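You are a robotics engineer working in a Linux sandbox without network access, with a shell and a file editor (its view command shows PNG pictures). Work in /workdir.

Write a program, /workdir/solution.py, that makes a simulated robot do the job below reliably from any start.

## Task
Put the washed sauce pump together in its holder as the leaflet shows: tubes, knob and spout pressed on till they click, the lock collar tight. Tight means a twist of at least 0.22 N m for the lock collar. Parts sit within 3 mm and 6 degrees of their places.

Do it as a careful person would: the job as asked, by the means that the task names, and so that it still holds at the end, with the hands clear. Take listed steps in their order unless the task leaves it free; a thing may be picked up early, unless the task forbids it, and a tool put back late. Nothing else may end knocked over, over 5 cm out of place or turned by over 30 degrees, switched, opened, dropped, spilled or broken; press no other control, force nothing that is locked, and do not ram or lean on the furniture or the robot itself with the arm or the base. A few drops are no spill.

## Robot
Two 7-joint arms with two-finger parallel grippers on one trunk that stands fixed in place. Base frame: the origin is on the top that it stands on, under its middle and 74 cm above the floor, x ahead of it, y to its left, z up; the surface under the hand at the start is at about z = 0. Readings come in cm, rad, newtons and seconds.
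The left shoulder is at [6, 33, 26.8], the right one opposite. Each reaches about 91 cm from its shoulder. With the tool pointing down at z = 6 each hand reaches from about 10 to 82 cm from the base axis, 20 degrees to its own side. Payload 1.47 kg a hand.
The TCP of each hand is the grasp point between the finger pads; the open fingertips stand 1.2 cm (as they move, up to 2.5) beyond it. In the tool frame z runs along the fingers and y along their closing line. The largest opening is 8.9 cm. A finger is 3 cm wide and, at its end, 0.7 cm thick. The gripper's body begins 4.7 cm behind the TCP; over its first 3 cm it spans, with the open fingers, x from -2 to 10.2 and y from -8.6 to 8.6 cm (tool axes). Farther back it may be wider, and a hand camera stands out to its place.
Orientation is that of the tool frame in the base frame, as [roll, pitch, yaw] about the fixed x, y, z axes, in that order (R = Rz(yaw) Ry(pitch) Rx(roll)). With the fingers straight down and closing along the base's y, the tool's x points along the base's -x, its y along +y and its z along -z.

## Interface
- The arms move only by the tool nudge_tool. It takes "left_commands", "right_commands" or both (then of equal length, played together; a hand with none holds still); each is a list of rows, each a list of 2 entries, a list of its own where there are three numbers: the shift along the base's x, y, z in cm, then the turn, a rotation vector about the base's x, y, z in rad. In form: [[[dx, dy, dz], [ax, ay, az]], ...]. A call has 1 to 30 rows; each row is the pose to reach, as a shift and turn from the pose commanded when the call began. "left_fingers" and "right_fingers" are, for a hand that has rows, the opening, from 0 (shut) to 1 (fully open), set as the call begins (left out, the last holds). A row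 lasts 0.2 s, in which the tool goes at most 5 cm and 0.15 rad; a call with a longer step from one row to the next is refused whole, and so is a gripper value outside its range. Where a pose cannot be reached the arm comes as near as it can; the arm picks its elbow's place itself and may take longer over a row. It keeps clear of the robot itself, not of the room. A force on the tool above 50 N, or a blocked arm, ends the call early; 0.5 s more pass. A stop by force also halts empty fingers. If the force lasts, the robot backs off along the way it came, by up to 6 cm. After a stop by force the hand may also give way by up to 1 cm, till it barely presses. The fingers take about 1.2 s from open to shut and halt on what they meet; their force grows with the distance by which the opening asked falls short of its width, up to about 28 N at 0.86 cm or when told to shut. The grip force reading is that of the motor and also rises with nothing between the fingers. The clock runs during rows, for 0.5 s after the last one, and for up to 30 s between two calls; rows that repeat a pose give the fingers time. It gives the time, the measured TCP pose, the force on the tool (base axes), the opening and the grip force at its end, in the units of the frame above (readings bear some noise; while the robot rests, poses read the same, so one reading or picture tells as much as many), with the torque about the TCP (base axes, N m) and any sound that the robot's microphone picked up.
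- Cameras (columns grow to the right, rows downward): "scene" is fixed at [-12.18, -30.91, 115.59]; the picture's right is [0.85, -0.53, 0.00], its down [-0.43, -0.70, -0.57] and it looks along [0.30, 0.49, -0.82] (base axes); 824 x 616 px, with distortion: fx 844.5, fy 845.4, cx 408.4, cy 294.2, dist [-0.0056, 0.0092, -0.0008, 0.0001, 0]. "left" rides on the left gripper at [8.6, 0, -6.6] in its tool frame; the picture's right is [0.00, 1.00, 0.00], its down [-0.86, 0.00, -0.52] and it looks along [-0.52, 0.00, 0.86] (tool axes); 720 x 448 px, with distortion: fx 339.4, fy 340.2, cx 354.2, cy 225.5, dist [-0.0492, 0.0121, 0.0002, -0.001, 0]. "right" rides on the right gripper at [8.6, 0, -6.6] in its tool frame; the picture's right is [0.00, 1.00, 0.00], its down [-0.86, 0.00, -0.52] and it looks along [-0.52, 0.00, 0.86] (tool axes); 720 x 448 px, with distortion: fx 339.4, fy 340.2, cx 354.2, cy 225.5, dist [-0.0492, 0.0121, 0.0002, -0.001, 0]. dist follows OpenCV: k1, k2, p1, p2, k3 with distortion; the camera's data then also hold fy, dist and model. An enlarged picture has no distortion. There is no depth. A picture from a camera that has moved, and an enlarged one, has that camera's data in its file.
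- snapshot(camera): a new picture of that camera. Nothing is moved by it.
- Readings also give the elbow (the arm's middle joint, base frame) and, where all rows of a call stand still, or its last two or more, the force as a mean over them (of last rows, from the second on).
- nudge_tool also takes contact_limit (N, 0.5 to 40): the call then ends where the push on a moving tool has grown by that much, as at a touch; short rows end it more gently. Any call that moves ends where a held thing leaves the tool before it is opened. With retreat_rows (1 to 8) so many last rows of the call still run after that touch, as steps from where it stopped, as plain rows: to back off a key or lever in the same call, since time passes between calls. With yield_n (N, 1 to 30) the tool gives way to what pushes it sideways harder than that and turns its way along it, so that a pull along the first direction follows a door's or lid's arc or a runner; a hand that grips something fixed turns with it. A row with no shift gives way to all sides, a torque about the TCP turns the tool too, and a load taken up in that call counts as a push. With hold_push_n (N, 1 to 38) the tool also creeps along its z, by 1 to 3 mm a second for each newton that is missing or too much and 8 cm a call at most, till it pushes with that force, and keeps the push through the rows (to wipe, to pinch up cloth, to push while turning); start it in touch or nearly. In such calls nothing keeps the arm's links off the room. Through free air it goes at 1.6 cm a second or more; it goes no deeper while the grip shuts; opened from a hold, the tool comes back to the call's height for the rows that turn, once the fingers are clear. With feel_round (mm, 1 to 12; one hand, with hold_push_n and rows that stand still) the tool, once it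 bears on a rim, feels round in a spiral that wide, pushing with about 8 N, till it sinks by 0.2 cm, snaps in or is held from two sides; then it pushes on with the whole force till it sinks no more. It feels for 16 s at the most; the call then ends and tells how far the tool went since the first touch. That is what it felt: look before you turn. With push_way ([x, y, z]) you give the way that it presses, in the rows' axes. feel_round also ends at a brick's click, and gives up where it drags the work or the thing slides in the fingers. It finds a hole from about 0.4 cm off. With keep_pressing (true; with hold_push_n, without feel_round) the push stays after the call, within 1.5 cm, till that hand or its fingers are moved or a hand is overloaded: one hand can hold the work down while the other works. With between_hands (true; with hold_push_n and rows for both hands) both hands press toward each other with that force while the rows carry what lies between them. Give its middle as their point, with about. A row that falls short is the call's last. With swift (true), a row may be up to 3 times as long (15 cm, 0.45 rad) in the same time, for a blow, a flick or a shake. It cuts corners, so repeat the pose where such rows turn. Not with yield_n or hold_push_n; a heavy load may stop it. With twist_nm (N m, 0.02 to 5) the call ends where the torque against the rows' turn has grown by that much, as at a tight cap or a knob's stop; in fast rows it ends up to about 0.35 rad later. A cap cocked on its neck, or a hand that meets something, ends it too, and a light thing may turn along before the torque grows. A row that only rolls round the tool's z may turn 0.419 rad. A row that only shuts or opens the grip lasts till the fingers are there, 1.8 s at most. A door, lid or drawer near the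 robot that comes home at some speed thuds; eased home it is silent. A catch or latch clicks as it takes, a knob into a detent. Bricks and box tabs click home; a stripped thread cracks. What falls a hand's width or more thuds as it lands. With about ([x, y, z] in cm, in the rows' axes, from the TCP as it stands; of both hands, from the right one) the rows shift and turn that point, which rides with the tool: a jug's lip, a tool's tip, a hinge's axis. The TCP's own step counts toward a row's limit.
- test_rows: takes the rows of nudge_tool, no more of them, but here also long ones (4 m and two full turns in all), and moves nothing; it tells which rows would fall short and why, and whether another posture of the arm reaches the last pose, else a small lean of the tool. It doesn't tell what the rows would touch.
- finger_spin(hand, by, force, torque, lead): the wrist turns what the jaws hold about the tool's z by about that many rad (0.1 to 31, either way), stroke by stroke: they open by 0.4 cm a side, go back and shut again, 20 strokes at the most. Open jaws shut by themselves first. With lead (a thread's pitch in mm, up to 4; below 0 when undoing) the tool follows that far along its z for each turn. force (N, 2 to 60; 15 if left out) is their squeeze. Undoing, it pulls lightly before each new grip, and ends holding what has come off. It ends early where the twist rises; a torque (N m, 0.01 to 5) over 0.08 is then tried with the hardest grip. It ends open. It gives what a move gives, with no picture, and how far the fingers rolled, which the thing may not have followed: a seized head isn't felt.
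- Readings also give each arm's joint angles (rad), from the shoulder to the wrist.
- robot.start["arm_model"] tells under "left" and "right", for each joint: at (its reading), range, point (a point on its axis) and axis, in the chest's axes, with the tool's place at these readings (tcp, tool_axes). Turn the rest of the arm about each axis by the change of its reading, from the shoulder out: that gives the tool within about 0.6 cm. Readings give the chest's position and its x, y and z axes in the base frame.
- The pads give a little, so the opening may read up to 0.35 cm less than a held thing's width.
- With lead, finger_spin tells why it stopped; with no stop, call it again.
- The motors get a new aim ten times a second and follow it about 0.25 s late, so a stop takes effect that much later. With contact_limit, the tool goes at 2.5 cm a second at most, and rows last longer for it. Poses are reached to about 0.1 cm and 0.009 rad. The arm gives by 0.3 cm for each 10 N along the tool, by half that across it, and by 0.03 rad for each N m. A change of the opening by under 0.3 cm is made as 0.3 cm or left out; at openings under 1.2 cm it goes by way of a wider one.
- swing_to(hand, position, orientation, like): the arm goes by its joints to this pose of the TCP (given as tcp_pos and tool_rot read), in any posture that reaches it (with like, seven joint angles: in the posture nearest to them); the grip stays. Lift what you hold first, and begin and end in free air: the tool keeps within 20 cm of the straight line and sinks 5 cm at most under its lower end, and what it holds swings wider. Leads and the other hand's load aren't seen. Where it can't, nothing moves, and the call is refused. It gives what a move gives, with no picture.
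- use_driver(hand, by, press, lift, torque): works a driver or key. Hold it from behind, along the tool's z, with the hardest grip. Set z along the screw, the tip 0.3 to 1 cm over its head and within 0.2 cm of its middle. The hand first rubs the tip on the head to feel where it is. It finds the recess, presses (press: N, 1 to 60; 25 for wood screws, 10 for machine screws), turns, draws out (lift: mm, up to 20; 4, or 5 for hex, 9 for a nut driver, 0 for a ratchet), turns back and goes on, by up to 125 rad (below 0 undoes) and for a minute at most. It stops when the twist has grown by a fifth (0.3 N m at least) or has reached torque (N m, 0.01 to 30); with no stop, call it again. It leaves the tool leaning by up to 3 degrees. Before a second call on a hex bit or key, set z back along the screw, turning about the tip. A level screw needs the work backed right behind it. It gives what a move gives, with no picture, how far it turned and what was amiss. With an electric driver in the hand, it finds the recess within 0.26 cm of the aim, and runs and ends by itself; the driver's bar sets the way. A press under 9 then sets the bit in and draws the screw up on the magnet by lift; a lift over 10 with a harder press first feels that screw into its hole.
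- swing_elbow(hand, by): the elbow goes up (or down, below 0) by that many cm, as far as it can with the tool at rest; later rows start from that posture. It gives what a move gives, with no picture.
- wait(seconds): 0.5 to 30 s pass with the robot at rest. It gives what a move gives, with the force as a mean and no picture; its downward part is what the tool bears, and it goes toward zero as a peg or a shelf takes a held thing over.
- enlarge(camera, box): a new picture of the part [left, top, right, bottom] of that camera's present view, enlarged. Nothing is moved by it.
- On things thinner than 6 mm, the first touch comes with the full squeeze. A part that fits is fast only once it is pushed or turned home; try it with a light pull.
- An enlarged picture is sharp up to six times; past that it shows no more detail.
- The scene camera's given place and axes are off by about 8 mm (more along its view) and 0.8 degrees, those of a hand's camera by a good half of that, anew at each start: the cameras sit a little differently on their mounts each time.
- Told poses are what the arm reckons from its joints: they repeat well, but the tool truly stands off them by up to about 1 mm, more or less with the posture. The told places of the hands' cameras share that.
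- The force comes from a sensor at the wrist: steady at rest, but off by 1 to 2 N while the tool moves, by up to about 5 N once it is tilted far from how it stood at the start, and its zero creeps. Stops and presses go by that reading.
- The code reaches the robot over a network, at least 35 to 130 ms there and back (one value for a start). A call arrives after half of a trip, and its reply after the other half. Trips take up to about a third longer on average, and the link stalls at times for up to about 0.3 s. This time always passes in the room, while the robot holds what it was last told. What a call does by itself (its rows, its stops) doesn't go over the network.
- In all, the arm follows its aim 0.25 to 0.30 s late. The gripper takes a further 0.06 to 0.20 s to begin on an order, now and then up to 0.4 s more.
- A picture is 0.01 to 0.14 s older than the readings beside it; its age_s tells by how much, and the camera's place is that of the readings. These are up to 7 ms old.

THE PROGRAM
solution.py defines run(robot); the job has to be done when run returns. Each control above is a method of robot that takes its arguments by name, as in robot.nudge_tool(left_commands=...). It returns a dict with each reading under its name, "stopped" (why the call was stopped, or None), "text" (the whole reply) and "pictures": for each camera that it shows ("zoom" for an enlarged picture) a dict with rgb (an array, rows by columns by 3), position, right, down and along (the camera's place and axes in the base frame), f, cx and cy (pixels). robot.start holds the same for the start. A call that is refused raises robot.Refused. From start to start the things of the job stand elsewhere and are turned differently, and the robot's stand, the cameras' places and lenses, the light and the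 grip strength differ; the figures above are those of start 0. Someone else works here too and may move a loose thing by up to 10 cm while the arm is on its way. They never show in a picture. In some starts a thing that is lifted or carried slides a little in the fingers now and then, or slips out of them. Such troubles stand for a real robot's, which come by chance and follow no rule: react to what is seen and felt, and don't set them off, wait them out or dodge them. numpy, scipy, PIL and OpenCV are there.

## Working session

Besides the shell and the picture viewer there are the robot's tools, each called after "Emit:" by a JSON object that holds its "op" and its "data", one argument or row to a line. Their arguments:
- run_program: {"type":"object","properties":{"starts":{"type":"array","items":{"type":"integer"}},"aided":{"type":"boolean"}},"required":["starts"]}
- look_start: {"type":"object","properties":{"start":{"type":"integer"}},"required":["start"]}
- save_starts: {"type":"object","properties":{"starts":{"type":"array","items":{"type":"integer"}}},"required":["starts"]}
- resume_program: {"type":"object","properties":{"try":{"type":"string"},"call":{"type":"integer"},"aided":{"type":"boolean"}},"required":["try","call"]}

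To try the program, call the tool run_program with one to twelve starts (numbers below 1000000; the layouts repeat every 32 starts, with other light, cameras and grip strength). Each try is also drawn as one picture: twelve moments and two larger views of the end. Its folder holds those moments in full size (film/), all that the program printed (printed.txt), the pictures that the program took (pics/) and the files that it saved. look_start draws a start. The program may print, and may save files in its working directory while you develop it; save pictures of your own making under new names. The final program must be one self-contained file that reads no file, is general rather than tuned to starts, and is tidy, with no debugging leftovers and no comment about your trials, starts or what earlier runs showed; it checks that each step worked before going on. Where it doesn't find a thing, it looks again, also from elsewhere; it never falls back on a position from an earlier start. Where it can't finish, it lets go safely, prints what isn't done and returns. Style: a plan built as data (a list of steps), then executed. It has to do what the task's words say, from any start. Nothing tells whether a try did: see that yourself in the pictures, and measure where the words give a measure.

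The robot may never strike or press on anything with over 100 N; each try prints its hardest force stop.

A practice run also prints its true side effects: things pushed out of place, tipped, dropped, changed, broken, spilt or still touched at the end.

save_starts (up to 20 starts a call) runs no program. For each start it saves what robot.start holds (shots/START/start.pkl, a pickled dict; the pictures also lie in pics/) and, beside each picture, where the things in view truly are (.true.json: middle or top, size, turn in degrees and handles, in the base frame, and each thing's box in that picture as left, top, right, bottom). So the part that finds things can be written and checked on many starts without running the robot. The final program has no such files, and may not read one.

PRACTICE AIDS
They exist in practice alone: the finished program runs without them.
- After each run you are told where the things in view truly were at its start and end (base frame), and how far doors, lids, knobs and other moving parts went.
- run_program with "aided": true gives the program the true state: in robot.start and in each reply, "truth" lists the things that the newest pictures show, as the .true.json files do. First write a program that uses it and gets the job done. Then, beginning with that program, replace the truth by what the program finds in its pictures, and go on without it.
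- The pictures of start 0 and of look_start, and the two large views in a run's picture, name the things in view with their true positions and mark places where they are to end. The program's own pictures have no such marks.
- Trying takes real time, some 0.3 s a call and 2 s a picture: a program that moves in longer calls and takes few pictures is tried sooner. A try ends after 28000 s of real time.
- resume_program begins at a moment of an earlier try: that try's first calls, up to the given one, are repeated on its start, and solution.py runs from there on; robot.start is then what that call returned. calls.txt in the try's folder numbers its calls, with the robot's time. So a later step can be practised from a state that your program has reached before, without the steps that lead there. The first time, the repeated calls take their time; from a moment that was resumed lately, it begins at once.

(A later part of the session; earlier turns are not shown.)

```bash
cd /workdir && cat src/f_handling.py
```

```text
# ---------------------------------------------------------------- taking and setting down

@dataclass
class Grip:
    """How a part is held: its width there, the point (x, z) at the fingertips when it is built in,
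    and the points that may lie between the pads when it is only moved."""
    width: float
    fitting: tuple
    anchors: tuple


@dataclass
class Grasp:
    """A way to take a part: the tool's pose in the part's frame, the width held and the opening to come with."""
    T: np.ndarray
    width: float
    opening: float


GRIPS = {
    "ball": Grip(1.3, (0, 0.25), ((0, 0.65),)),
    "barrel": Grip(3.6, (0, 8.0), ((0, 9.2), (0, 5.0), (0, 4.0))),
    "tube": Grip(1.6, (0, 8.0), ((0, 9.8), (0, 5.0))),
    "spring": Grip(2.5, (0, 3.2), ((0, 3.3), (0, 2.25))),
    "plunger": Grip(1.0, (0, 7.2), ((0, 7.5), (0, 5.5), (0, 4.0))),
    "cover": Grip(5.6, (2, 0.2), ((0, 0.6), (2, 0.6), (-2, 0.6), (4, 0.6), (-4, 0.6))),
    "collar": Grip(4.7, (0, 0.5), ((0, 1.1),)),
    "ring": Grip(2.6, (0, 0.25), ((0, 0.8),)),
    "knob": Grip(3.8, (0, 1.1), ((0, 2.0),)),
    "spout": Grip(2.8, (0, 0.9), ((0, 2.0),)),
}
KEYED = ("cover", "spout")          # the parts that are not round
TWO_ENDED = ("spring", "ring")      # the parts that have no top and bottom
# The cover can also be pinched lengthwise, with a finger's corner in its big hole: middle (x) and width.
PINCHES = ((-4.87, 2.26), (2.87, 6.26))
# Where on the pad an anchor may lie (across, back from the tip), and what that costs.
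PAD_SPOTS = ((0, 1.2, 0), (0, 0.7, 0.2), (0, 0.4, 0.4), (0.7, 0.7, 0.6), (-0.7, 0.7, 0.6), (0.8, 0.4, 1.0),
             (-0.8, 0.4, 1.0), (1.2, 0.3, 2.0), (-1.2, 0.3, 2.0))
# How far each finger opens, the margin round the gripper, and what that costs.
CLEARANCES = ((1.0, 1.2, 0), (0.9, 0.6, 0.4), (0.6, 0.4, 1.0), (0.35, 0.2, 2.5))
FREE_RANGE = ((-17, -34, 0), (17, 35, 2 * np.pi))       # where parts may be set down: x, y, yaw in the station's frame
STEEPEST = np.radians(64)
EASY = 2.6          # a grasp that costs less has room to spare
SQUEEZE = 1.0       # so far under a part's width the fingers are told to shut
EMPTY_FLOOR = 12.0  # the empty hand crosses the table no lower than this


def end_for_end(kind):
    return turned(pose(), [0, np.pi, 0], SHAPES[kind].middle)


def pinches(middle, width):
    """Tool poses in the cover's frame that put the fingers' corners into its thickness, on its centre line."""
    pitches = np.radians([22, 30, 40, 50, -22, -30, -40, -50])
    axes = downward(np.array([-np.pi / 2, np.pi / 2]))[:, None] @ rotation(np.outer(pitches, [0, 1, 0]))
    corners = np.c_[-1.6 * np.sign(pitches), 0 * pitches, 0 * pitches + tip(width)]
    aside = (0.6 / np.tan(2 * pitches) * [[1], [-1]])[..., None] * [0, 1, 0]
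    return pose((middle, 0, 0.17) + aside - (axes @ corners[..., None])[..., 0], axes).reshape(-1, 4, 4)


def grasp_tables(kind, fitting):
    """For each width at which a part can be held: that width, tool poses in the part's frame and their costs."""
    grip, reach = GRIPS[kind], tip(GRIPS[kind].width)
    if fitting and kind != "ball":
        yaws = ROUND[:1] if kind in KEYED else ROUND
        return [(grip.width, pose((grip.fitting[0], 0, grip.fitting[1] + reach), downward(yaws)), 0 * yaws)]
    yaws = ROUND[::12] if kind == "cover" else ROUND
    axes = (downward(yaws)[:, None] @ rotation(np.outer(ROUND, [0, 1, 0]))).reshape(-1, 3, 3)
    ways = list(itertools.product(enumerate(grip.anchors), (spot for spot in PAD_SPOTS if spot[1] < 0.5 or kind != "ball")))
    grasps = np.concatenate([pose((x, 0, z) - axes @ (across, 0, reach - back), axes)
                             for (_, (x, z)), (across, back, _) in ways])
    costs = np.repeat([0.1 * rank + cost for (rank, _), (*_, cost) in ways], len(axes))
    if kind in TWO_ENDED:
        grasps, costs = np.r_[grasps, end_for_end(kind) @ grasps], np.r_[costs, costs]
    return [(grip.width, grasps, costs)] + [(width, pinches(middle, width), 1.0)
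                                            for middle, width in PINCHES if kind == "cover"]


def levelled(part):
    """The pose of a round part spun about its own axis so that its y axis is level."""
    if part.kind == "ball":
        return pose(part.middle - part.shape.middle)
    if part.kind in KEYED:
        return part.T
    T = part.T @ end_for_end(part.kind) if part.kind in TWO_ENDED and lean(part.T) > 2 else part.T
    axis = T[:3, 2]
    return pose(T[:3, 3], rotation(tipping(UP, axis)) @ spin(azimuth(axis) if 0.4 < lean(T) < 2.7 else 0.0))


def is_upright(part):
    return lean(levelled(part)) < 0.06


def over_table(tools, hand):
    """For tool poses, whether the gripper is steep enough and stays over the table."""
    lowest = [(tools[..., 2, :3] @ points[ConvexHull(points).vertices].T).min(-1) + tools[..., 2, 3]
              for points in (hand.fingers, hand.body)]
    return (np.pi - lean(tools) < STEEPEST) & (np.abs(tools[..., 2, 1]) < 0.4) & (lowest[0] > 0.14) & (lowest[1] > 0.8)


def landings(kind, grasps, width):
    """For grasps, the best way to set the part down, upright if that can be: its cost and its pose at the origin."""
    ways = rests(kind)
    costs = np.where(lean(ways) < 0.1, 0, 3 + 3 * lean(ways))
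    if kind in TWO_ENDED:
        ways, costs = np.r_[ways, ways @ end_for_end(kind)], np.r_[costs, costs]
    spins = np.pi / 2 - azimuth(grasps[:, :3, 1]) + [[0], [np.pi]]
    ways = (ways[:, None, None] @ pose(axes=spin(spins * (kind not in KEYED)))).reshape(2 * len(ways), -1, 4, 4)
    tools = ways @ grasps
    costs = np.where(over_table(tools, Hand(width)), np.repeat(costs, 2)[:, None] + 1.5 * (np.pi - lean(tools)), np.inf)
    return costs.min(0), ways[costs.argmin(0), np.arange(len(grasps))]


def clear_grasps(part, fitting, obstacles):
    """The grasps that the gripper has room for, each after its cost."""
    own, others, found = Relief([part]), Relief(obstacles), []
    for width, grasps, costs in grasp_tables(part.kind, fitting):
        tools, shut = part.T @ grasps, Hand(width)
        costs = costs + 1.5 * (np.pi - lean(tools)) + 6 * np.abs(tools[:, 2, 1])
        keep = np.flatnonzero(over_table(tools, shut))
        keep = keep[shut.clears(others, tools[keep], 0.1)]
        keep = keep[part.shape.depth(apply(grasps[keep], shut.fingers)).max(1, initial=0) < 0.07]
        if len(keep) and not fitting:
            costs[keep] += landings(part.kind, grasps[keep], width)[0]
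            keep = keep[costs[keep] < np.inf]
        for gap, margin, cost in CLEARANCES:
            hand = Hand(width + 2 * gap)
            fits = hand.clears(others, tools[keep], margin)
            fits[fits] = hand.clears(own, tools[keep[fits]], 0.2)
            found += [(costs[k] + cost, Grasp(grasps[k], width, width + 2 * gap)) for k in keep[fits]]
            keep = keep[~fits]
    return found


class Handler:
    """Takes parts up and sets them down."""

    def __init__(self, scene):
        self.scene, self.arm = scene, scene.arm
        self.holding = None         # the name of the part in the hand

    # -- planning

    def reachable(self, options, tool_of, relief):
        """Those of the options (cost, choice) whose tool pose the arm reaches, the cheapest first."""
        options = sorted(options, key=lambda option: option[0])
        for first in range(0, len(options), 120):
            costs = self.arm.approaches(np.array([tool_of(choice) for _, choice in options[first:first + 120]]), relief)[0]
            yield from sorted(((cost + 0.5 * effort, choice) for (cost, choice), effort in zip(options[first:], costs)
                               if effort < np.inf), key=lambda option: option[0])

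    def grasps(self, part, fitting, obstacles):
        part.T = levelled(part)
        return self.reachable(clear_grasps(part, fitting, obstacles), lambda grasp: part.T @ grasp.T,
                              Relief(obstacles + [part]))

    def cheapest(self, part, fitting, obstacles):
        return next(self.grasps(part, fitting, obstacles), (np.inf,))[0]

    def free_places(self, part, grasp):
        """Poses for a part at free spots of the table where the arm can set it down with this grasp."""
        scene = self.scene
        things = scene.things(without=part) + scene.pump() + scene.bases()
        relief, resting = Relief(things), landings(part.kind, grasp.T[None], grasp.width)[1][0]
        resting = shifted(resting, -Thing(part.kind, resting).middle * [1, 1, 0])
        marks = RANDOM.uniform(*FREE_RANGE, (4000, 3))
        places = scene.station.T @ pose(marks * [1, 1, 0], spin(marks[:, 2])) @ resting
        outlines, spots = apply(places, scatter(part.shape.skin(0.3), 24)), places[:, :3, 3]
        room = relief.distance(outlines).min(1)
        out = np.linalg.norm((spots - self.arm.shoulder)[:, :2], axis=1)
        costs = (0.5 * (6 - room).clip(0) + 0.3 * (np.abs(out - 41) - 13).clip(0) + RANDOM.uniform(0, 0.7, len(room))
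                 + 0.15 * (17 - np.linalg.norm(marks[:, :2], axis=1)).clip(0)
                 + 0.01 * np.linalg.norm(spots - part.middle, axis=1))
        fits = (room > 1.8) & (largest(np.abs(local(scene.station.T, outlines)) - (*WORK_ROOM, 99)).min(1) > 0.5)
        fits[fits] = Hand(grasp.width + 1.6).clears(relief, shifted(places[fits] @ grasp.T, 0.1 * UP), 0.8)
        return (place for _, place in self.reachable(zip(costs[fits], places[fits]), lambda T: T @ grasp.T, relief))

    def good_places(self, part, grasp):
        """The free places, first those from which the part is easy to take for building in or for standing up."""
        obstacles, poor = self.scene.things(without=part) + self.scene.pump(), []
        for place in itertools.islice(self.free_places(part, grasp), 30):
            moved = Thing(part.kind, place)
            cost = self.cheapest(moved, is_upright(moved), obstacles) - EASY * (not is_upright(moved))
            if cost < EASY:
                yield place
            else:
                poor.append((cost, place))
        yield from (place for _, place in sorted(poor, key=lambda option: option[0]))

    def lookout(self, tool, opening, relief):
        """A pose drawn back from a grasp, from which the hand's camera sees the part."""
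        hand, above = Hand(opening), shifted(tool, 2.5 * UP)
        for rise in (0, 2, 4, 6):
            lookout = shifted(above, rise * UP - 4 * tool[:3, 2])
            way = pose(np.linspace(above[:3, 3], lookout[:3, 3], 8)[1:], tool[:3, :3])
            if hand.clears(relief, way, 0.2).all():
                return lookout
        return shifted(tool, 6.5 * UP)

    def is_handy(self, name):
        """Whether a part stands upright and can be taken as it is built in, beside the pump as it will then be."""
        scene, part = self.scene, self.scene.parts[name]
        if not is_upright(part) or scene.lying_on(part) or scene.crowds_the_foot(part):
            return False
        others = scene.things(without=part)
        cost = self.cheapest(part, True, others + scene.pump(before=name))
        return cost < EASY or cost < self.cheapest(part, False, others) + 0.5

    def in_the_way(self, part, waiting):
        """The names of the loose parts that may keep the gripper from this one, the likeliest first."""
        scene = self.scene
        movable = {name: scene.parts[name] for name in scene.loose() if name not in waiting}
        fixed = [thing for thing in scene.things(without=part) if thing not in movable.values()]
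        for _, grasp in self.grasps(part, False, fixed):
            hand, tools = Hand(grasp.opening), (part.T @ grasp.T)[None]
            return sorted(movable, key=lambda name: (hand.clears(Relief([movable[name]]), tools, 0.6)[0],
                                                     np.linalg.norm(movable[name].middle - part.middle)))
        return []

    # -- moves

    def approach(self, part, fitting):
        """Goes to the lookout of the best grasp that works, and gives that grasp or None."""
        relief, others = Relief(self.scene.things()), self.scene.things(without=part)
        grasps = (grasp for _, grasp in itertools.islice(self.grasps(part, fitting, others), 40)
                  if fitting or next(self.free_places(part, grasp), None) is not None)
        for grasp in itertools.islice(grasps, 6):
            tool = part.T @ grasp.T
            if self.arm.go(self.lookout(tool, grasp.opening, relief), relief, [shifted(tool, 2.5 * UP), tool],
                           EMPTY_FLOOR, grasp.opening):
                return grasp
        return None

    def take(self, name, fitting):
        """Takes a part up, as it is built in or to move it; False if there is no grasp for it."""
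        arm, scene, part = self.arm, self.scene, self.scene.parts[name]
        grasp = self.approach(part, fitting)
        if not grasp:
            return False
        scene.look_closely(name)
        tool = part.T @ grasp.T
        if not arm.move(shifted(tool, 2.5 * UP), contact_limit=4):
            arm.settle(shifted(tool, 2.5 * UP))
            arm.sink(tool, 0.4, 4)
        reached = np.linalg.norm(arm.tool[:3, 3] - tool[:3, 3]) < 0.3
        if reached:
            arm.fingers(grasp.width - SQUEEZE)
        if not reached or abs(arm.width - grasp.width) > 0.3:
            arm.fingers(grasp.opening)
            arm.rise(3)
            scene.lose(name)
            raise Trouble(f"the fingers did not {'shut on' if reached else 'reach'} the {part.kind}")
        held = inverse(arm.tool) @ part.T
        held[:3, :3] = rotation([1, 0, 1] * turn_between(held, inverse(grasp.T))) @ held[:3, :3]
        held[1, 3] = inverse(grasp.T)[1, 3]
        if part.kind == "ball":
            held = pose(Thing("ball", held).middle, downward(0.0)) @ pose(-part.shape.middle)
        arm.load, arm.load_width, self.holding = Thing(part.kind, held), arm.width, name
        del scene.parts[name]
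        if fitting:
            scene.measure_load(scene.picture(arm.held.points(1.0)), [0.3, 0.12, 0.02, 0.005, 0.01, 0.05])
        arm.rise(2.5)
        return True

    def let_go(self, gap):
        """Opens the fingers by so much a side."""
        arm = self.arm
        self.scene.parts[self.holding] = arm.held
        arm.load = self.holding = None
        arm.fingers(arm.load_width + 2 * gap)

    def set_down(self):
        """Sets the part in the hand down on a free spot."""
        arm, scene, name = self.arm, self.scene, self.holding
        grasp, relief = Grasp(inverse(arm.load.T), arm.width, arm.width), Relief(scene.things())
        for place in itertools.islice(self.good_places(arm.held, grasp), 8):
            if arm.go(shifted(place @ grasp.T, 1.5 * UP), relief, [place @ grasp.T]):
                break
        else:
            raise Trouble(f"no free place was found for the {arm.load.kind}")
        scene.measure_load(scene.picture(arm.held.points(1.0)), [0.15, 0.05, 0.3, 0.01, 0.08, 0.02])
        tool = place @ inverse(arm.load.T)
        arm.move(shifted(tool, 1.2 * UP))
        arm.sink(shifted(tool, -0.8 * UP), 0.2, 2.5)
        self.let_go(0.8)
        scene.parts[name].T = place
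        arm.travel(arm.line(arm.aim, shifted(arm.aim, 2.5 * UP), self.lookout(arm.aim, arm.width, Relief(scene.things()))))
        scene.look_closely(name)

    def move_aside(self, name, waiting=()):
        """Moves a part to a free spot and stands it up there, or else moves something that lies in its way."""
        scene, part = self.scene, self.scene.parts[name]
        blockers = [other for other in scene.lying_on(part) if other not in waiting]
        if not blockers and self.take(name, False):
            return self.set_down()
        blockers = blockers or self.in_the_way(part, (name, *waiting))
        if not blockers:
            raise Trouble(f"no grasp was found for the {part.kind}")
        return self.move_aside(blockers[0], (*waiting, name))

    def locate(self, name):
        """Makes sure that the table is known and this part is found on it."""
        scene = self.scene
        if scene.stale:
            scene.take_stock(scene.tour(SURVEY))
        if name not in scene.parts and "cover" in scene.loose() and scene.parts["cover"].middle[2] > 0.6:
            self.move_aside("cover")
            scene.take_stock(scene.tour(SURVEY))
        if name not in scene.parts:
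            scene.take_stock(scene.tour(SECOND_SURVEY))
        if name not in scene.parts:
            scene.stale = True
            raise Trouble(f"the {kind_of(name)} was not found")

    def make_handy(self, name):
        for _ in range(6):
            self.locate(name)
            if self.is_handy(name):
                return
            self.move_aside(name)
        raise Trouble(f"the {kind_of(name)} could not be laid ready")

    def empty_hand(self):
        """After a trouble: notes a part that has left the fingers, or sets down one that is still in them."""
        arm = self.arm
        if arm.load_gone:
            self.scene.lose(self.holding)
            arm.load = self.holding = None
            arm.rise(3)
        elif arm.load:
            self.set_down()
```

```bash
cd /workdir && cat src/g_building.py src/h_plan.py
```

```text
# ---------------------------------------------------------------- building

PARKING = pose((12, -66, 38), downward(0.0))        # where the right hand waits
WORK_YAW = -np.pi / 2       # parts are built in with the hand's camera on this side of the station
TRIES = 8
# What is added to the aim (x, y in the station's frame) at each try to set a part on.
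NUDGES = ((0, 0), (0, 0), (0, 0.1), (0, -0.1), (0.1, 0), (-0.1, 0), (0, 0.2), (0, -0.2))
# How far each guide may stand aside at its lower end, and how far it may lean.
PLAY = {"foot": (0.2, 0.004), "barrel": (0.15, 0.02), "tube": (0.15, 0.02), "plunger": (0.15, 0.04)}
HARDEST = 47.0              # N: the hardest press
FLANGED = ("barrel", "tube")        # the parts that the fingertips press by a flange
STIFFNESS = 17.0            # N for each cm that the hand is told to go into what it presses on
GIVE = 0.015                # cm that the hand gives way for each N that pushes it sideways
STROKE = 0.9                # the hand turns the collar from so far on one side of WORK_YAW to the other
# N m: the twist at which the collar begins to seat, the least that is accepted, and the one aimed at.
SNUG, ENOUGH, TIGHT = 0.11, 0.26, 0.33


@dataclass(frozen=True)
class Step:
    """A step of the job.  Heights are those of the part over its seat."""
    part: str
    action: str             # the method of Builder that does it
    onto: tuple = ()        # what guides the part on its way down, each with the height at which they meet
    home: float = 0.0       # below this height it is on, and may be let go or pressed or screwed home
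    peek: tuple = (0, 0, 0)     # how far aside (in tool axes) it is held while its place is looked at
    rests_on: str = ""      # a hidden part that it must be felt to come down on

    @property
    def clear(self):
        """The height from which the part is lowered."""
        return self.onto[0][1] + 3


class Builder:
    """Carries out the steps of the plan."""

    def __init__(self, robot):
        self.rig = Rig(robot)
        self.arm, self.scene = self.rig.left, Scene(self.rig)
        self.handler = Handler(self.scene)
        self.done = set()
        self.free = np.zeros(3)     # the force reading with nothing touched
        self.trim = np.zeros(3)     # what is added to the aim while a part is lowered

    def has_done(self, step):
        return step in self.done and (step.part in self.scene.built or not step.onto)

    def carry_out(self, step):
        """Tries a step; False if it has not worked."""
        self.done.discard(step)
        try:
            self.handler.empty_hand()
            getattr(self, step.action)(step)
            self.done.add(step)
        except Trouble as trouble:
            print(f"{step.action} {step.part}: {trouble}")
        return step in self.done

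    def withdraw(self):
        """Lets go of anything that is still held, and lifts the hand clear."""
        arm = self.arm
        for action in (self.handler.empty_hand, self.put_down_here, lambda: arm.fingers(arm.width + 0.8),
                       lambda: arm.rise(GATE - arm.tool[2, 3])):
            try:
                action()
            except Trouble as trouble:
                print(f"withdraw: {trouble}")

    def put_down_here(self):
        if self.arm.load and not self.arm.load_gone:
            self.arm.sink(shifted(self.arm.aim, -(self.arm.held.points(0.5)[:, 2].min() + 0.5) * UP), 0.3, 3)
            self.handler.let_go(0.8)
        self.arm.load = None

    # -- getting ready

    def survey(self, _):
        """Parks the right hand, and finds the holder, the rack, the leaflet and the parts."""
        scene, right = self.scene, self.rig.right
        found = scene.find_station()
        if np.linalg.norm(right.tool[:3, 3] - PARKING[:3, 3]) > 2:
            right.go(PARKING, Relief([Thing("leaflet", pose((50, y, 0))) for y in (-50, -10, 30, 70)]), floor=28)
        if not found:
            self.arm.go(turned(shifted(self.arm.aim, 2 * UP), 0.5 * UP, self.arm.aim[:3, 3]), Relief([]), floor=GATE)
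            raise Trouble("the holder was not seen")
        views = scene.tour(SURVEY)
        if len(views) < 4 or not scene.calibrate(views):
            raise Trouble("the holder does not fit the pictures")
        scene.take_stock(views)

    def clear_foot(self, _):
        """Moves away what lies on the foot or stands too near it."""
        scene = self.scene
        for name in WANTED:
            for _ in range(TRIES):
                self.handler.locate(name)
                if not scene.crowds_the_foot(scene.parts[name]):
                    break
                self.handler.move_aside(name)
            else:
                raise Trouble(f"the {kind_of(name)} could not be moved away")

    def lay_ready(self, step):
        self.handler.make_handy(step.part)

    # -- bringing a part to its place

    def height(self, step):
        return self.arm.held.T[2, 3] - self.scene.seat(step.part)[2, 3]

    def tool_for(self, step, height):
        """The tool pose at which the part in the hand stands upright so far over its seat."""
        seat, load = shifted(self.scene.seat(step.part), height * UP), self.arm.load
        if load.kind not in KEYED:
            seat[:3, :3] = self.scene.foot.T[:3, :3] @ spin(azimuth(downward(WORK_YAW) @ load.T[:3, 0]))
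        return seat @ inverse(load.T)

    def aside(self, name, z):
        """How far from its place a guide stands at a height over the table."""
        if name == "foot":
            return np.zeros(3)
        part = self.scene.parts[name]
        along = min(z - part.T[2, 3], part.shape.solids[-1].high[2])
        return (part.T[:3, 3] + along * part.T[:3, 2] - self.scene.seat(name)[:3, 3]) * [1, 1, 0]

    def way(self, step, height):
        """The tool pose at which the part in the hand is in line with its guides, so far over its seat."""
        scene, tool = self.scene, self.tool_for(step, height)
        (first, _), (last, mouth) = step.onto[0], step.onto[-1]
        a, b = (self.aside(name, scene.seat(step.part)[2, 3] + height) for name in (first, last))
        share = ramp(height - mouth, 0.3, 1.5)
        if first != last:
            p, q = (scene.seat(name)[:3, 3] * [1, 1, 0] for name in (first, last))
            tool = turned(tool, np.cross(q - p, b - a) / ((q - p) @ (q - p) + 0.01), share * p + (1 - share) * q)
        return shifted(tool, share * a + (1 - share) * b + self.trim)

    def measure_guide(self, name, view):
        """Fits the foot or a part that is built in to a picture."""
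        scene, (shift, tilt) = self.scene, PLAY[name]
        thing = scene.foot if name == "foot" else scene.parts[name]
        seen, others = Thing(thing.kind, thing.T), [*scene.things(without=thing), self.arm.held]
        if fit(seen, [view], [shift, shift, 0.01, tilt, tilt, 0.01], shift + 8 * tilt, others, pivot=thing.T[:3, 3]) > 0.3:
            thing.T = pose(seen.T[:3, 3] * [1, 1, 0], spin(azimuth(seen.T[:3, 0]))) if name == "foot" else seen.T

    def line_up(self, step):
        """Brings the part over its place by a picture of both."""
        arm, scene = self.arm, self.scene
        over = self.tool_for(step, step.clear)
        peek = over @ pose(step.peek)
        if np.linalg.norm((arm.aim - over)[:2, 3]) < 1 and np.linalg.norm(turn_between(arm.aim, over)) < 0.2:
            arm.travel(arm.line(arm.aim, shifted(arm.aim, (peek - arm.aim)[2, 3] * UP), peek))
        elif not arm.go(peek, Relief(scene.things()), [over, self.tool_for(step, 0)]):
            raise Trouble("the arm found no way to the pump")
        rims = [scene.seat(step.part if name == "foot" else name)[:3, 3] * [1, 1, 0] + 2 * circle(2, 1)
                + (scene.seat(step.part)[2, 3] + mouth - 1.5) * UP for name, mouth in step.onto]
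        view = scene.picture(arm.held.points(1.0), *rims)
        if not (scene.measure_load(view, [0.05, 0.03, 0.4, 0.005, 0.02, 0.02])
                or scene.measure_load(view, [0.5, 0.05, 0.8, 0.01, 0.15, 0.1])):
            raise Trouble(f"the {arm.load.kind} does not sit in the fingers as it should")
        for name, _ in step.onto:
            self.measure_guide(name, view)
        start = self.way(step, step.clear - 0.2)
        arm.travel(arm.line(arm.aim, shifted(start, (arm.aim - start)[2, 3] * UP), start))
        self.free = arm.read("force")

    def clicked(self):
        """Whether a snap was heard since the part was taken."""
        return any("snap" in sound for sound in self.rig.heard)

    def push(self, limit, depth, stride):
        """Presses straight down bit by bit, giving way to sideways forces, up to a force or a depth or a snap."""
        arm, hold = self.arm, self.arm.tool[:3, 3]
        for _ in range(int((limit / STIFFNESS + depth) / stride) + 4):
            force = arm.read("force") - self.free
            if force[2] > limit or arm.tool[2, 3] < hold[2] - depth or self.clicked():
                break
            hold += GIVE * force * [1, 1, 0]
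            aside = (0.6 * (hold - arm.tool[:3, 3]) + GIVE * force) * [1, 1, 0]
            if arm.run([shifted(arm.aim, aside - stride * UP)] * 3):
                break

    def relax(self):
        """Takes the push off without moving what is held."""
        self.arm.move(shifted(self.arm.aim, (self.arm.tool - self.arm.aim)[:3, 3] + 0.03 * UP))

    def lower(self, step, end):
        """Lowers the part along its way to the height end or to where it rests; False if it stands on a rim."""
        arm = self.arm
        nudge, stops = self.trim.copy(), [mouth + over for _, mouth in step.onto for over in (1.9, 1.1, 0.45)] + [end]
        for _ in range(len(stops) + 8):
            stop = next((stop for stop in stops if stop < self.height(step) - 0.25), end)
            if not arm.run([self.way(step, height) for height in steps(self.height(step), stop, 0.25)[1:]], contact_limit=3):
                if stop == end:
                    return True
                self.trim += ((arm.aim @ arm.load.T - arm.held.T)[:3, 3] + nudge - self.trim) * [0.6, 0.6, 0]
                continue
            touch = arm.tool[:3, 3]
            if self.height(step) > step.home:
                self.push(10, 0.25, 0.12)
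            if self.height(step) <= step.home:
                return True
            if arm.tool[2, 3] > touch[2] - 0.15:
                break
            given = (arm.tool[:3, 3] - touch) * [1, 1, 0]
            nudge, self.trim = nudge + given, self.trim + given
        return False

    def set_on(self, step, end=-0.8):
        """Takes the part and brings it down onto its place, unless it is there already."""
        arm, scene = self.arm, self.scene
        if step.part in scene.built:
            return None
        self.handler.make_handy(step.part)
        if not self.handler.take(step.part, True):
            self.handler.move_aside(step.part)
            raise Trouble("the arm found no way to the part")
        self.rig.heard.clear()
        try:
            for nudge in NUDGES:
                self.trim = scene.foot.T[:3, :2] @ nudge
                self.line_up(step)
                if self.lower(step, end):
                    return None
            raise Trouble("it would not go on")
        except Trouble:
            if np.linalg.norm((arm.held.T - scene.seat(step.part))[:2, 3]) > 1:
                raise
            if not arm.load_gone:
                self.lift_off(step)
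                raise
        self.leave(step)
        return self.check(step, step.home)

    def lift_off(self, step):
        self.arm.rise(step.clear - step.peek[2] - self.height(step))

    def let_go(self, step, gap):
        """Opens the fingers, and notes the part as standing on its place."""
        if self.arm.load:
            place, seat = self.arm.held.T[:2, 3], self.scene.seat(step.part)
            if step.action != "drop_in":
                seat[:2, 3] = place
            self.handler.let_go(gap)
            self.scene.parts[step.part].T = seat
            self.scene.built.add(step.part)

    def leave(self, step):
        """Lets go of the part on its place, and lifts the hand over the pump."""
        self.let_go(step, 0.6)
        top = max(self.scene.parts[name].points(0.5)[:, 2].max() for name in self.scene.built)
        self.arm.rise(max(top, 6) + 4 - self.arm.aim[2, 3])

    def check(self, step, high=0.0):
        """Makes sure by pictures that a part sits on its place, or no more than `high` over it."""
        arm, scene, part = self.arm, self.scene, self.scene.parts[step.part]
        place = part.T
        for turn in (STROKE, -2 * STROKE, 0):
            view = scene.picture(part.points(1.0))
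            for height in np.arange(0, high + 0.1, 0.4):
                part.T = shifted(place, height * UP)
                fit(part, [view], [0.15, 0.15, 0.02, 0.01, 0.01, 0.03], 0.2, scene.things(without=part))
                score, sight = scene.shown(part, [view])
                if score > 0.4 or sight < 0.18:
                    part.T = shifted(part.T, -height * UP) if score > 0.4 else place
                    return
            arm.travel(arm.line(arm.aim, turned(shifted(arm.aim, 1.5 * UP), turn * UP, arm.aim[:3, 3])))
        scene.lose(step.part)
        raise Trouble("it is not seen on its place")

    # -- the ways to build a part in

    def drop_in(self, step):
        """Holds the part into its place as far as the fingers allow, and lets it go."""
        self.set_on(step, end=step.home - 0.1)
        self.leave(step)
        self.check(step)

    def slide_on(self, step):
        """Slides the part down its guides till it rests."""
        self.set_on(step)
        if self.arm.load and self.height(step) < -0.55 and step.rests_on:
            self.lift_off(step)
            self.scene.lose(step.rests_on)
            raise Trouble(f"the {step.rests_on} was not felt under it")
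        if self.arm.load and self.height(step) > 0.15:
            self.push(8, self.height(step), 0.15)
            self.relax()
        self.leave(step)
        self.check(step)

    def press_on(self, step):
        """Presses a part home till it clicks: in the grip as hard as that holds, and else from on top."""
        self.set_on(step)
        if self.arm.load:
            self.push(HARDEST if step.part in FLANGED else 12, 2.0, 0.2)
            self.relax()
        self.leave(step)
        if not self.clicked():
            self.press_from_above(step)
        self.check(step, 0 if self.clicked() else step.home)
        if not self.clicked():
            raise Trouble("it did not click")

    def press_from_above(self, step):
        """Presses on a part's top with the fingertips."""
        arm, part, opening = self.arm, self.scene.parts[step.part], 2.6 * (step.part == "barrel")
        top = pose(apply(part.T, part.shape.solids[0].high[2] * UP[None])[0] + tip(opening) * UP,
                   self.scene.foot.T[:3, :3] @ downward(WORK_YAW))
        over = shifted(top, (step.home + 0.6) * UP)
        arm.fingers(opening)
        arm.travel(arm.line(arm.aim, shifted(top, (arm.aim - top)[2, 3] * UP), over))
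        arm.settle(over)
        self.free = arm.read("force")
        arm.sink(shifted(arm.aim, -(step.home + 1.1) * UP), 0.2, 3)
        self.push(HARDEST, 2.0, 0.2)
        self.relax()
        self.leave(step)
        arm.fingers(5)

    def screw_on(self, step):
        """Sets the collar on the thread and turns it, stroke by stroke, until it is tight."""
        arm, scene, width = self.arm, self.scene, GRIPS["collar"].width
        self.set_on(step)
        if arm.load:
            axis = apply(arm.tool, arm.load.T[None, :3, 3] * [1, 0, 1])[0] * [1, 1, 0]
            self.push(2.0, 0.3, 0.1)
            self.turn(axis, STROKE, 0.05)
            self.let_go(step, 0.4)
        else:
            axis = scene.parts[step.part].T[:3, 3] * [1, 1, 0]
            arm.fingers(width + 0.8)
        grip = pose(axis + (scene.seat(step.part)[2, 3] + 2.9) * UP, scene.foot.T[:3, :3] @ downward(WORK_YAW + STROKE))
        arm.travel(arm.line(arm.aim, shifted(grip, (arm.aim - grip)[2, 3] * UP)))
        twists = [0.0]
        while not (tight := twists[-1] > TIGHT or sum(twist > ENOUGH for twist in twists) > 2) and len(twists) < 25:
            arm.travel(arm.line(arm.aim, grip))
            zero = arm.read("wrist_torque")[2]
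            arm.fingers(width - SQUEEZE)
            snug = twists[-1] > SNUG or self.turn(axis, 2 * STROKE, 0.12) or arm.read("wrist_torque")[2] - zero > SNUG
            twists.append(self.tighten(axis, zero) if snug else 0.0)
            arm.fingers(width + 0.8)
        self.leave(step)
        self.check(step, 0 if tight else step.home)
        if not tight:
            raise Trouble("it did not get tight")

    def turn(self, axis, angle, drop):
        """Turns the hand clockwise about an upright axis; gives the reason if it was stopped."""
        arm = self.arm
        return arm.run([shifted(turned(arm.aim, -part * angle * UP, axis), -part * drop * UP)
                        for part in steps(0, 1, 0.061 / angle)[1:]], twist_nm=SNUG + 0.02)

    def tighten(self, axis, zero):
        """Turns on in small steps while that takes some twist, until it is tight; gives the twist that is held."""
        arm, twists = self.arm, []
        while len(twists) < 6 or (len(twists) < 30 and max(twists[-3:]) > SNUG):
            arm.run([turned(arm.aim, -0.008 * UP, axis)] * 3)
            twists.append(arm.read("wrist_torque")[2] - zero)
            if twists[-1] > TIGHT:
                return twists[-1]
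        return np.median(twists[-5:])


# ---------------------------------------------------------------- the job

PLAN = [
    Step("the table", "survey"),
    Step("the foot", "clear_foot"),
    Step("ball 1", "drop_in", onto=(("foot", 1.45),), home=1.5),
    Step("ball 2", "drop_in", onto=(("foot", 1.45),), home=1.5),
    *(Step(name, "lay_ready") for name in ("cover", "barrel", "plunger", "spring", "tube", "collar", "ring 1", "ring 2",
                                           "knob", "spout")),
    Step("barrel", "press_on", onto=(("foot", 1.5),), home=1.2, peek=(-1.5, 0, 0)),
    Step("tube", "press_on", onto=(("foot", 1.5),), home=1.2, peek=(0, 3, 0)),
    Step("spring", "drop_in", onto=(("barrel", 8.4),), home=5.5),
    Step("plunger", "slide_on", onto=(("barrel", 3.9),), home=2.0, rests_on="spring"),
    Step("cover", "slide_on", onto=(("tube", 4.1), ("barrel", 2.0)), home=1.0, peek=(-5, 0, -3)),
    Step("collar", "screw_on", onto=(("plunger", 5.9), ("barrel", 1.1)), home=0.8, peek=(-1, 0, -1)),
    Step("ring 1", "slide_on", onto=(("plunger", 5.6),), home=2.0),
    Step("ring 2", "slide_on", onto=(("plunger", 4.4),), home=2.0),
    Step("knob", "press_on", onto=(("plunger", 1.15),), home=0.7),
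    Step("spout", "press_on", onto=(("tube", 1.35),), home=0.8, peek=(0, 3.5, 0)),
]


def run(robot):
    builder, troubles = Builder(robot), Counter()
    while (left := [step for step in PLAN if not builder.has_done(step)]) and troubles[left[0]] < TRIES:
        troubles[left[0]] += not builder.carry_out(left[0])
    builder.withdraw()
    print("not done: " + ", ".join(step.part for step in left if step.onto) if left else "the pump is put together")
```

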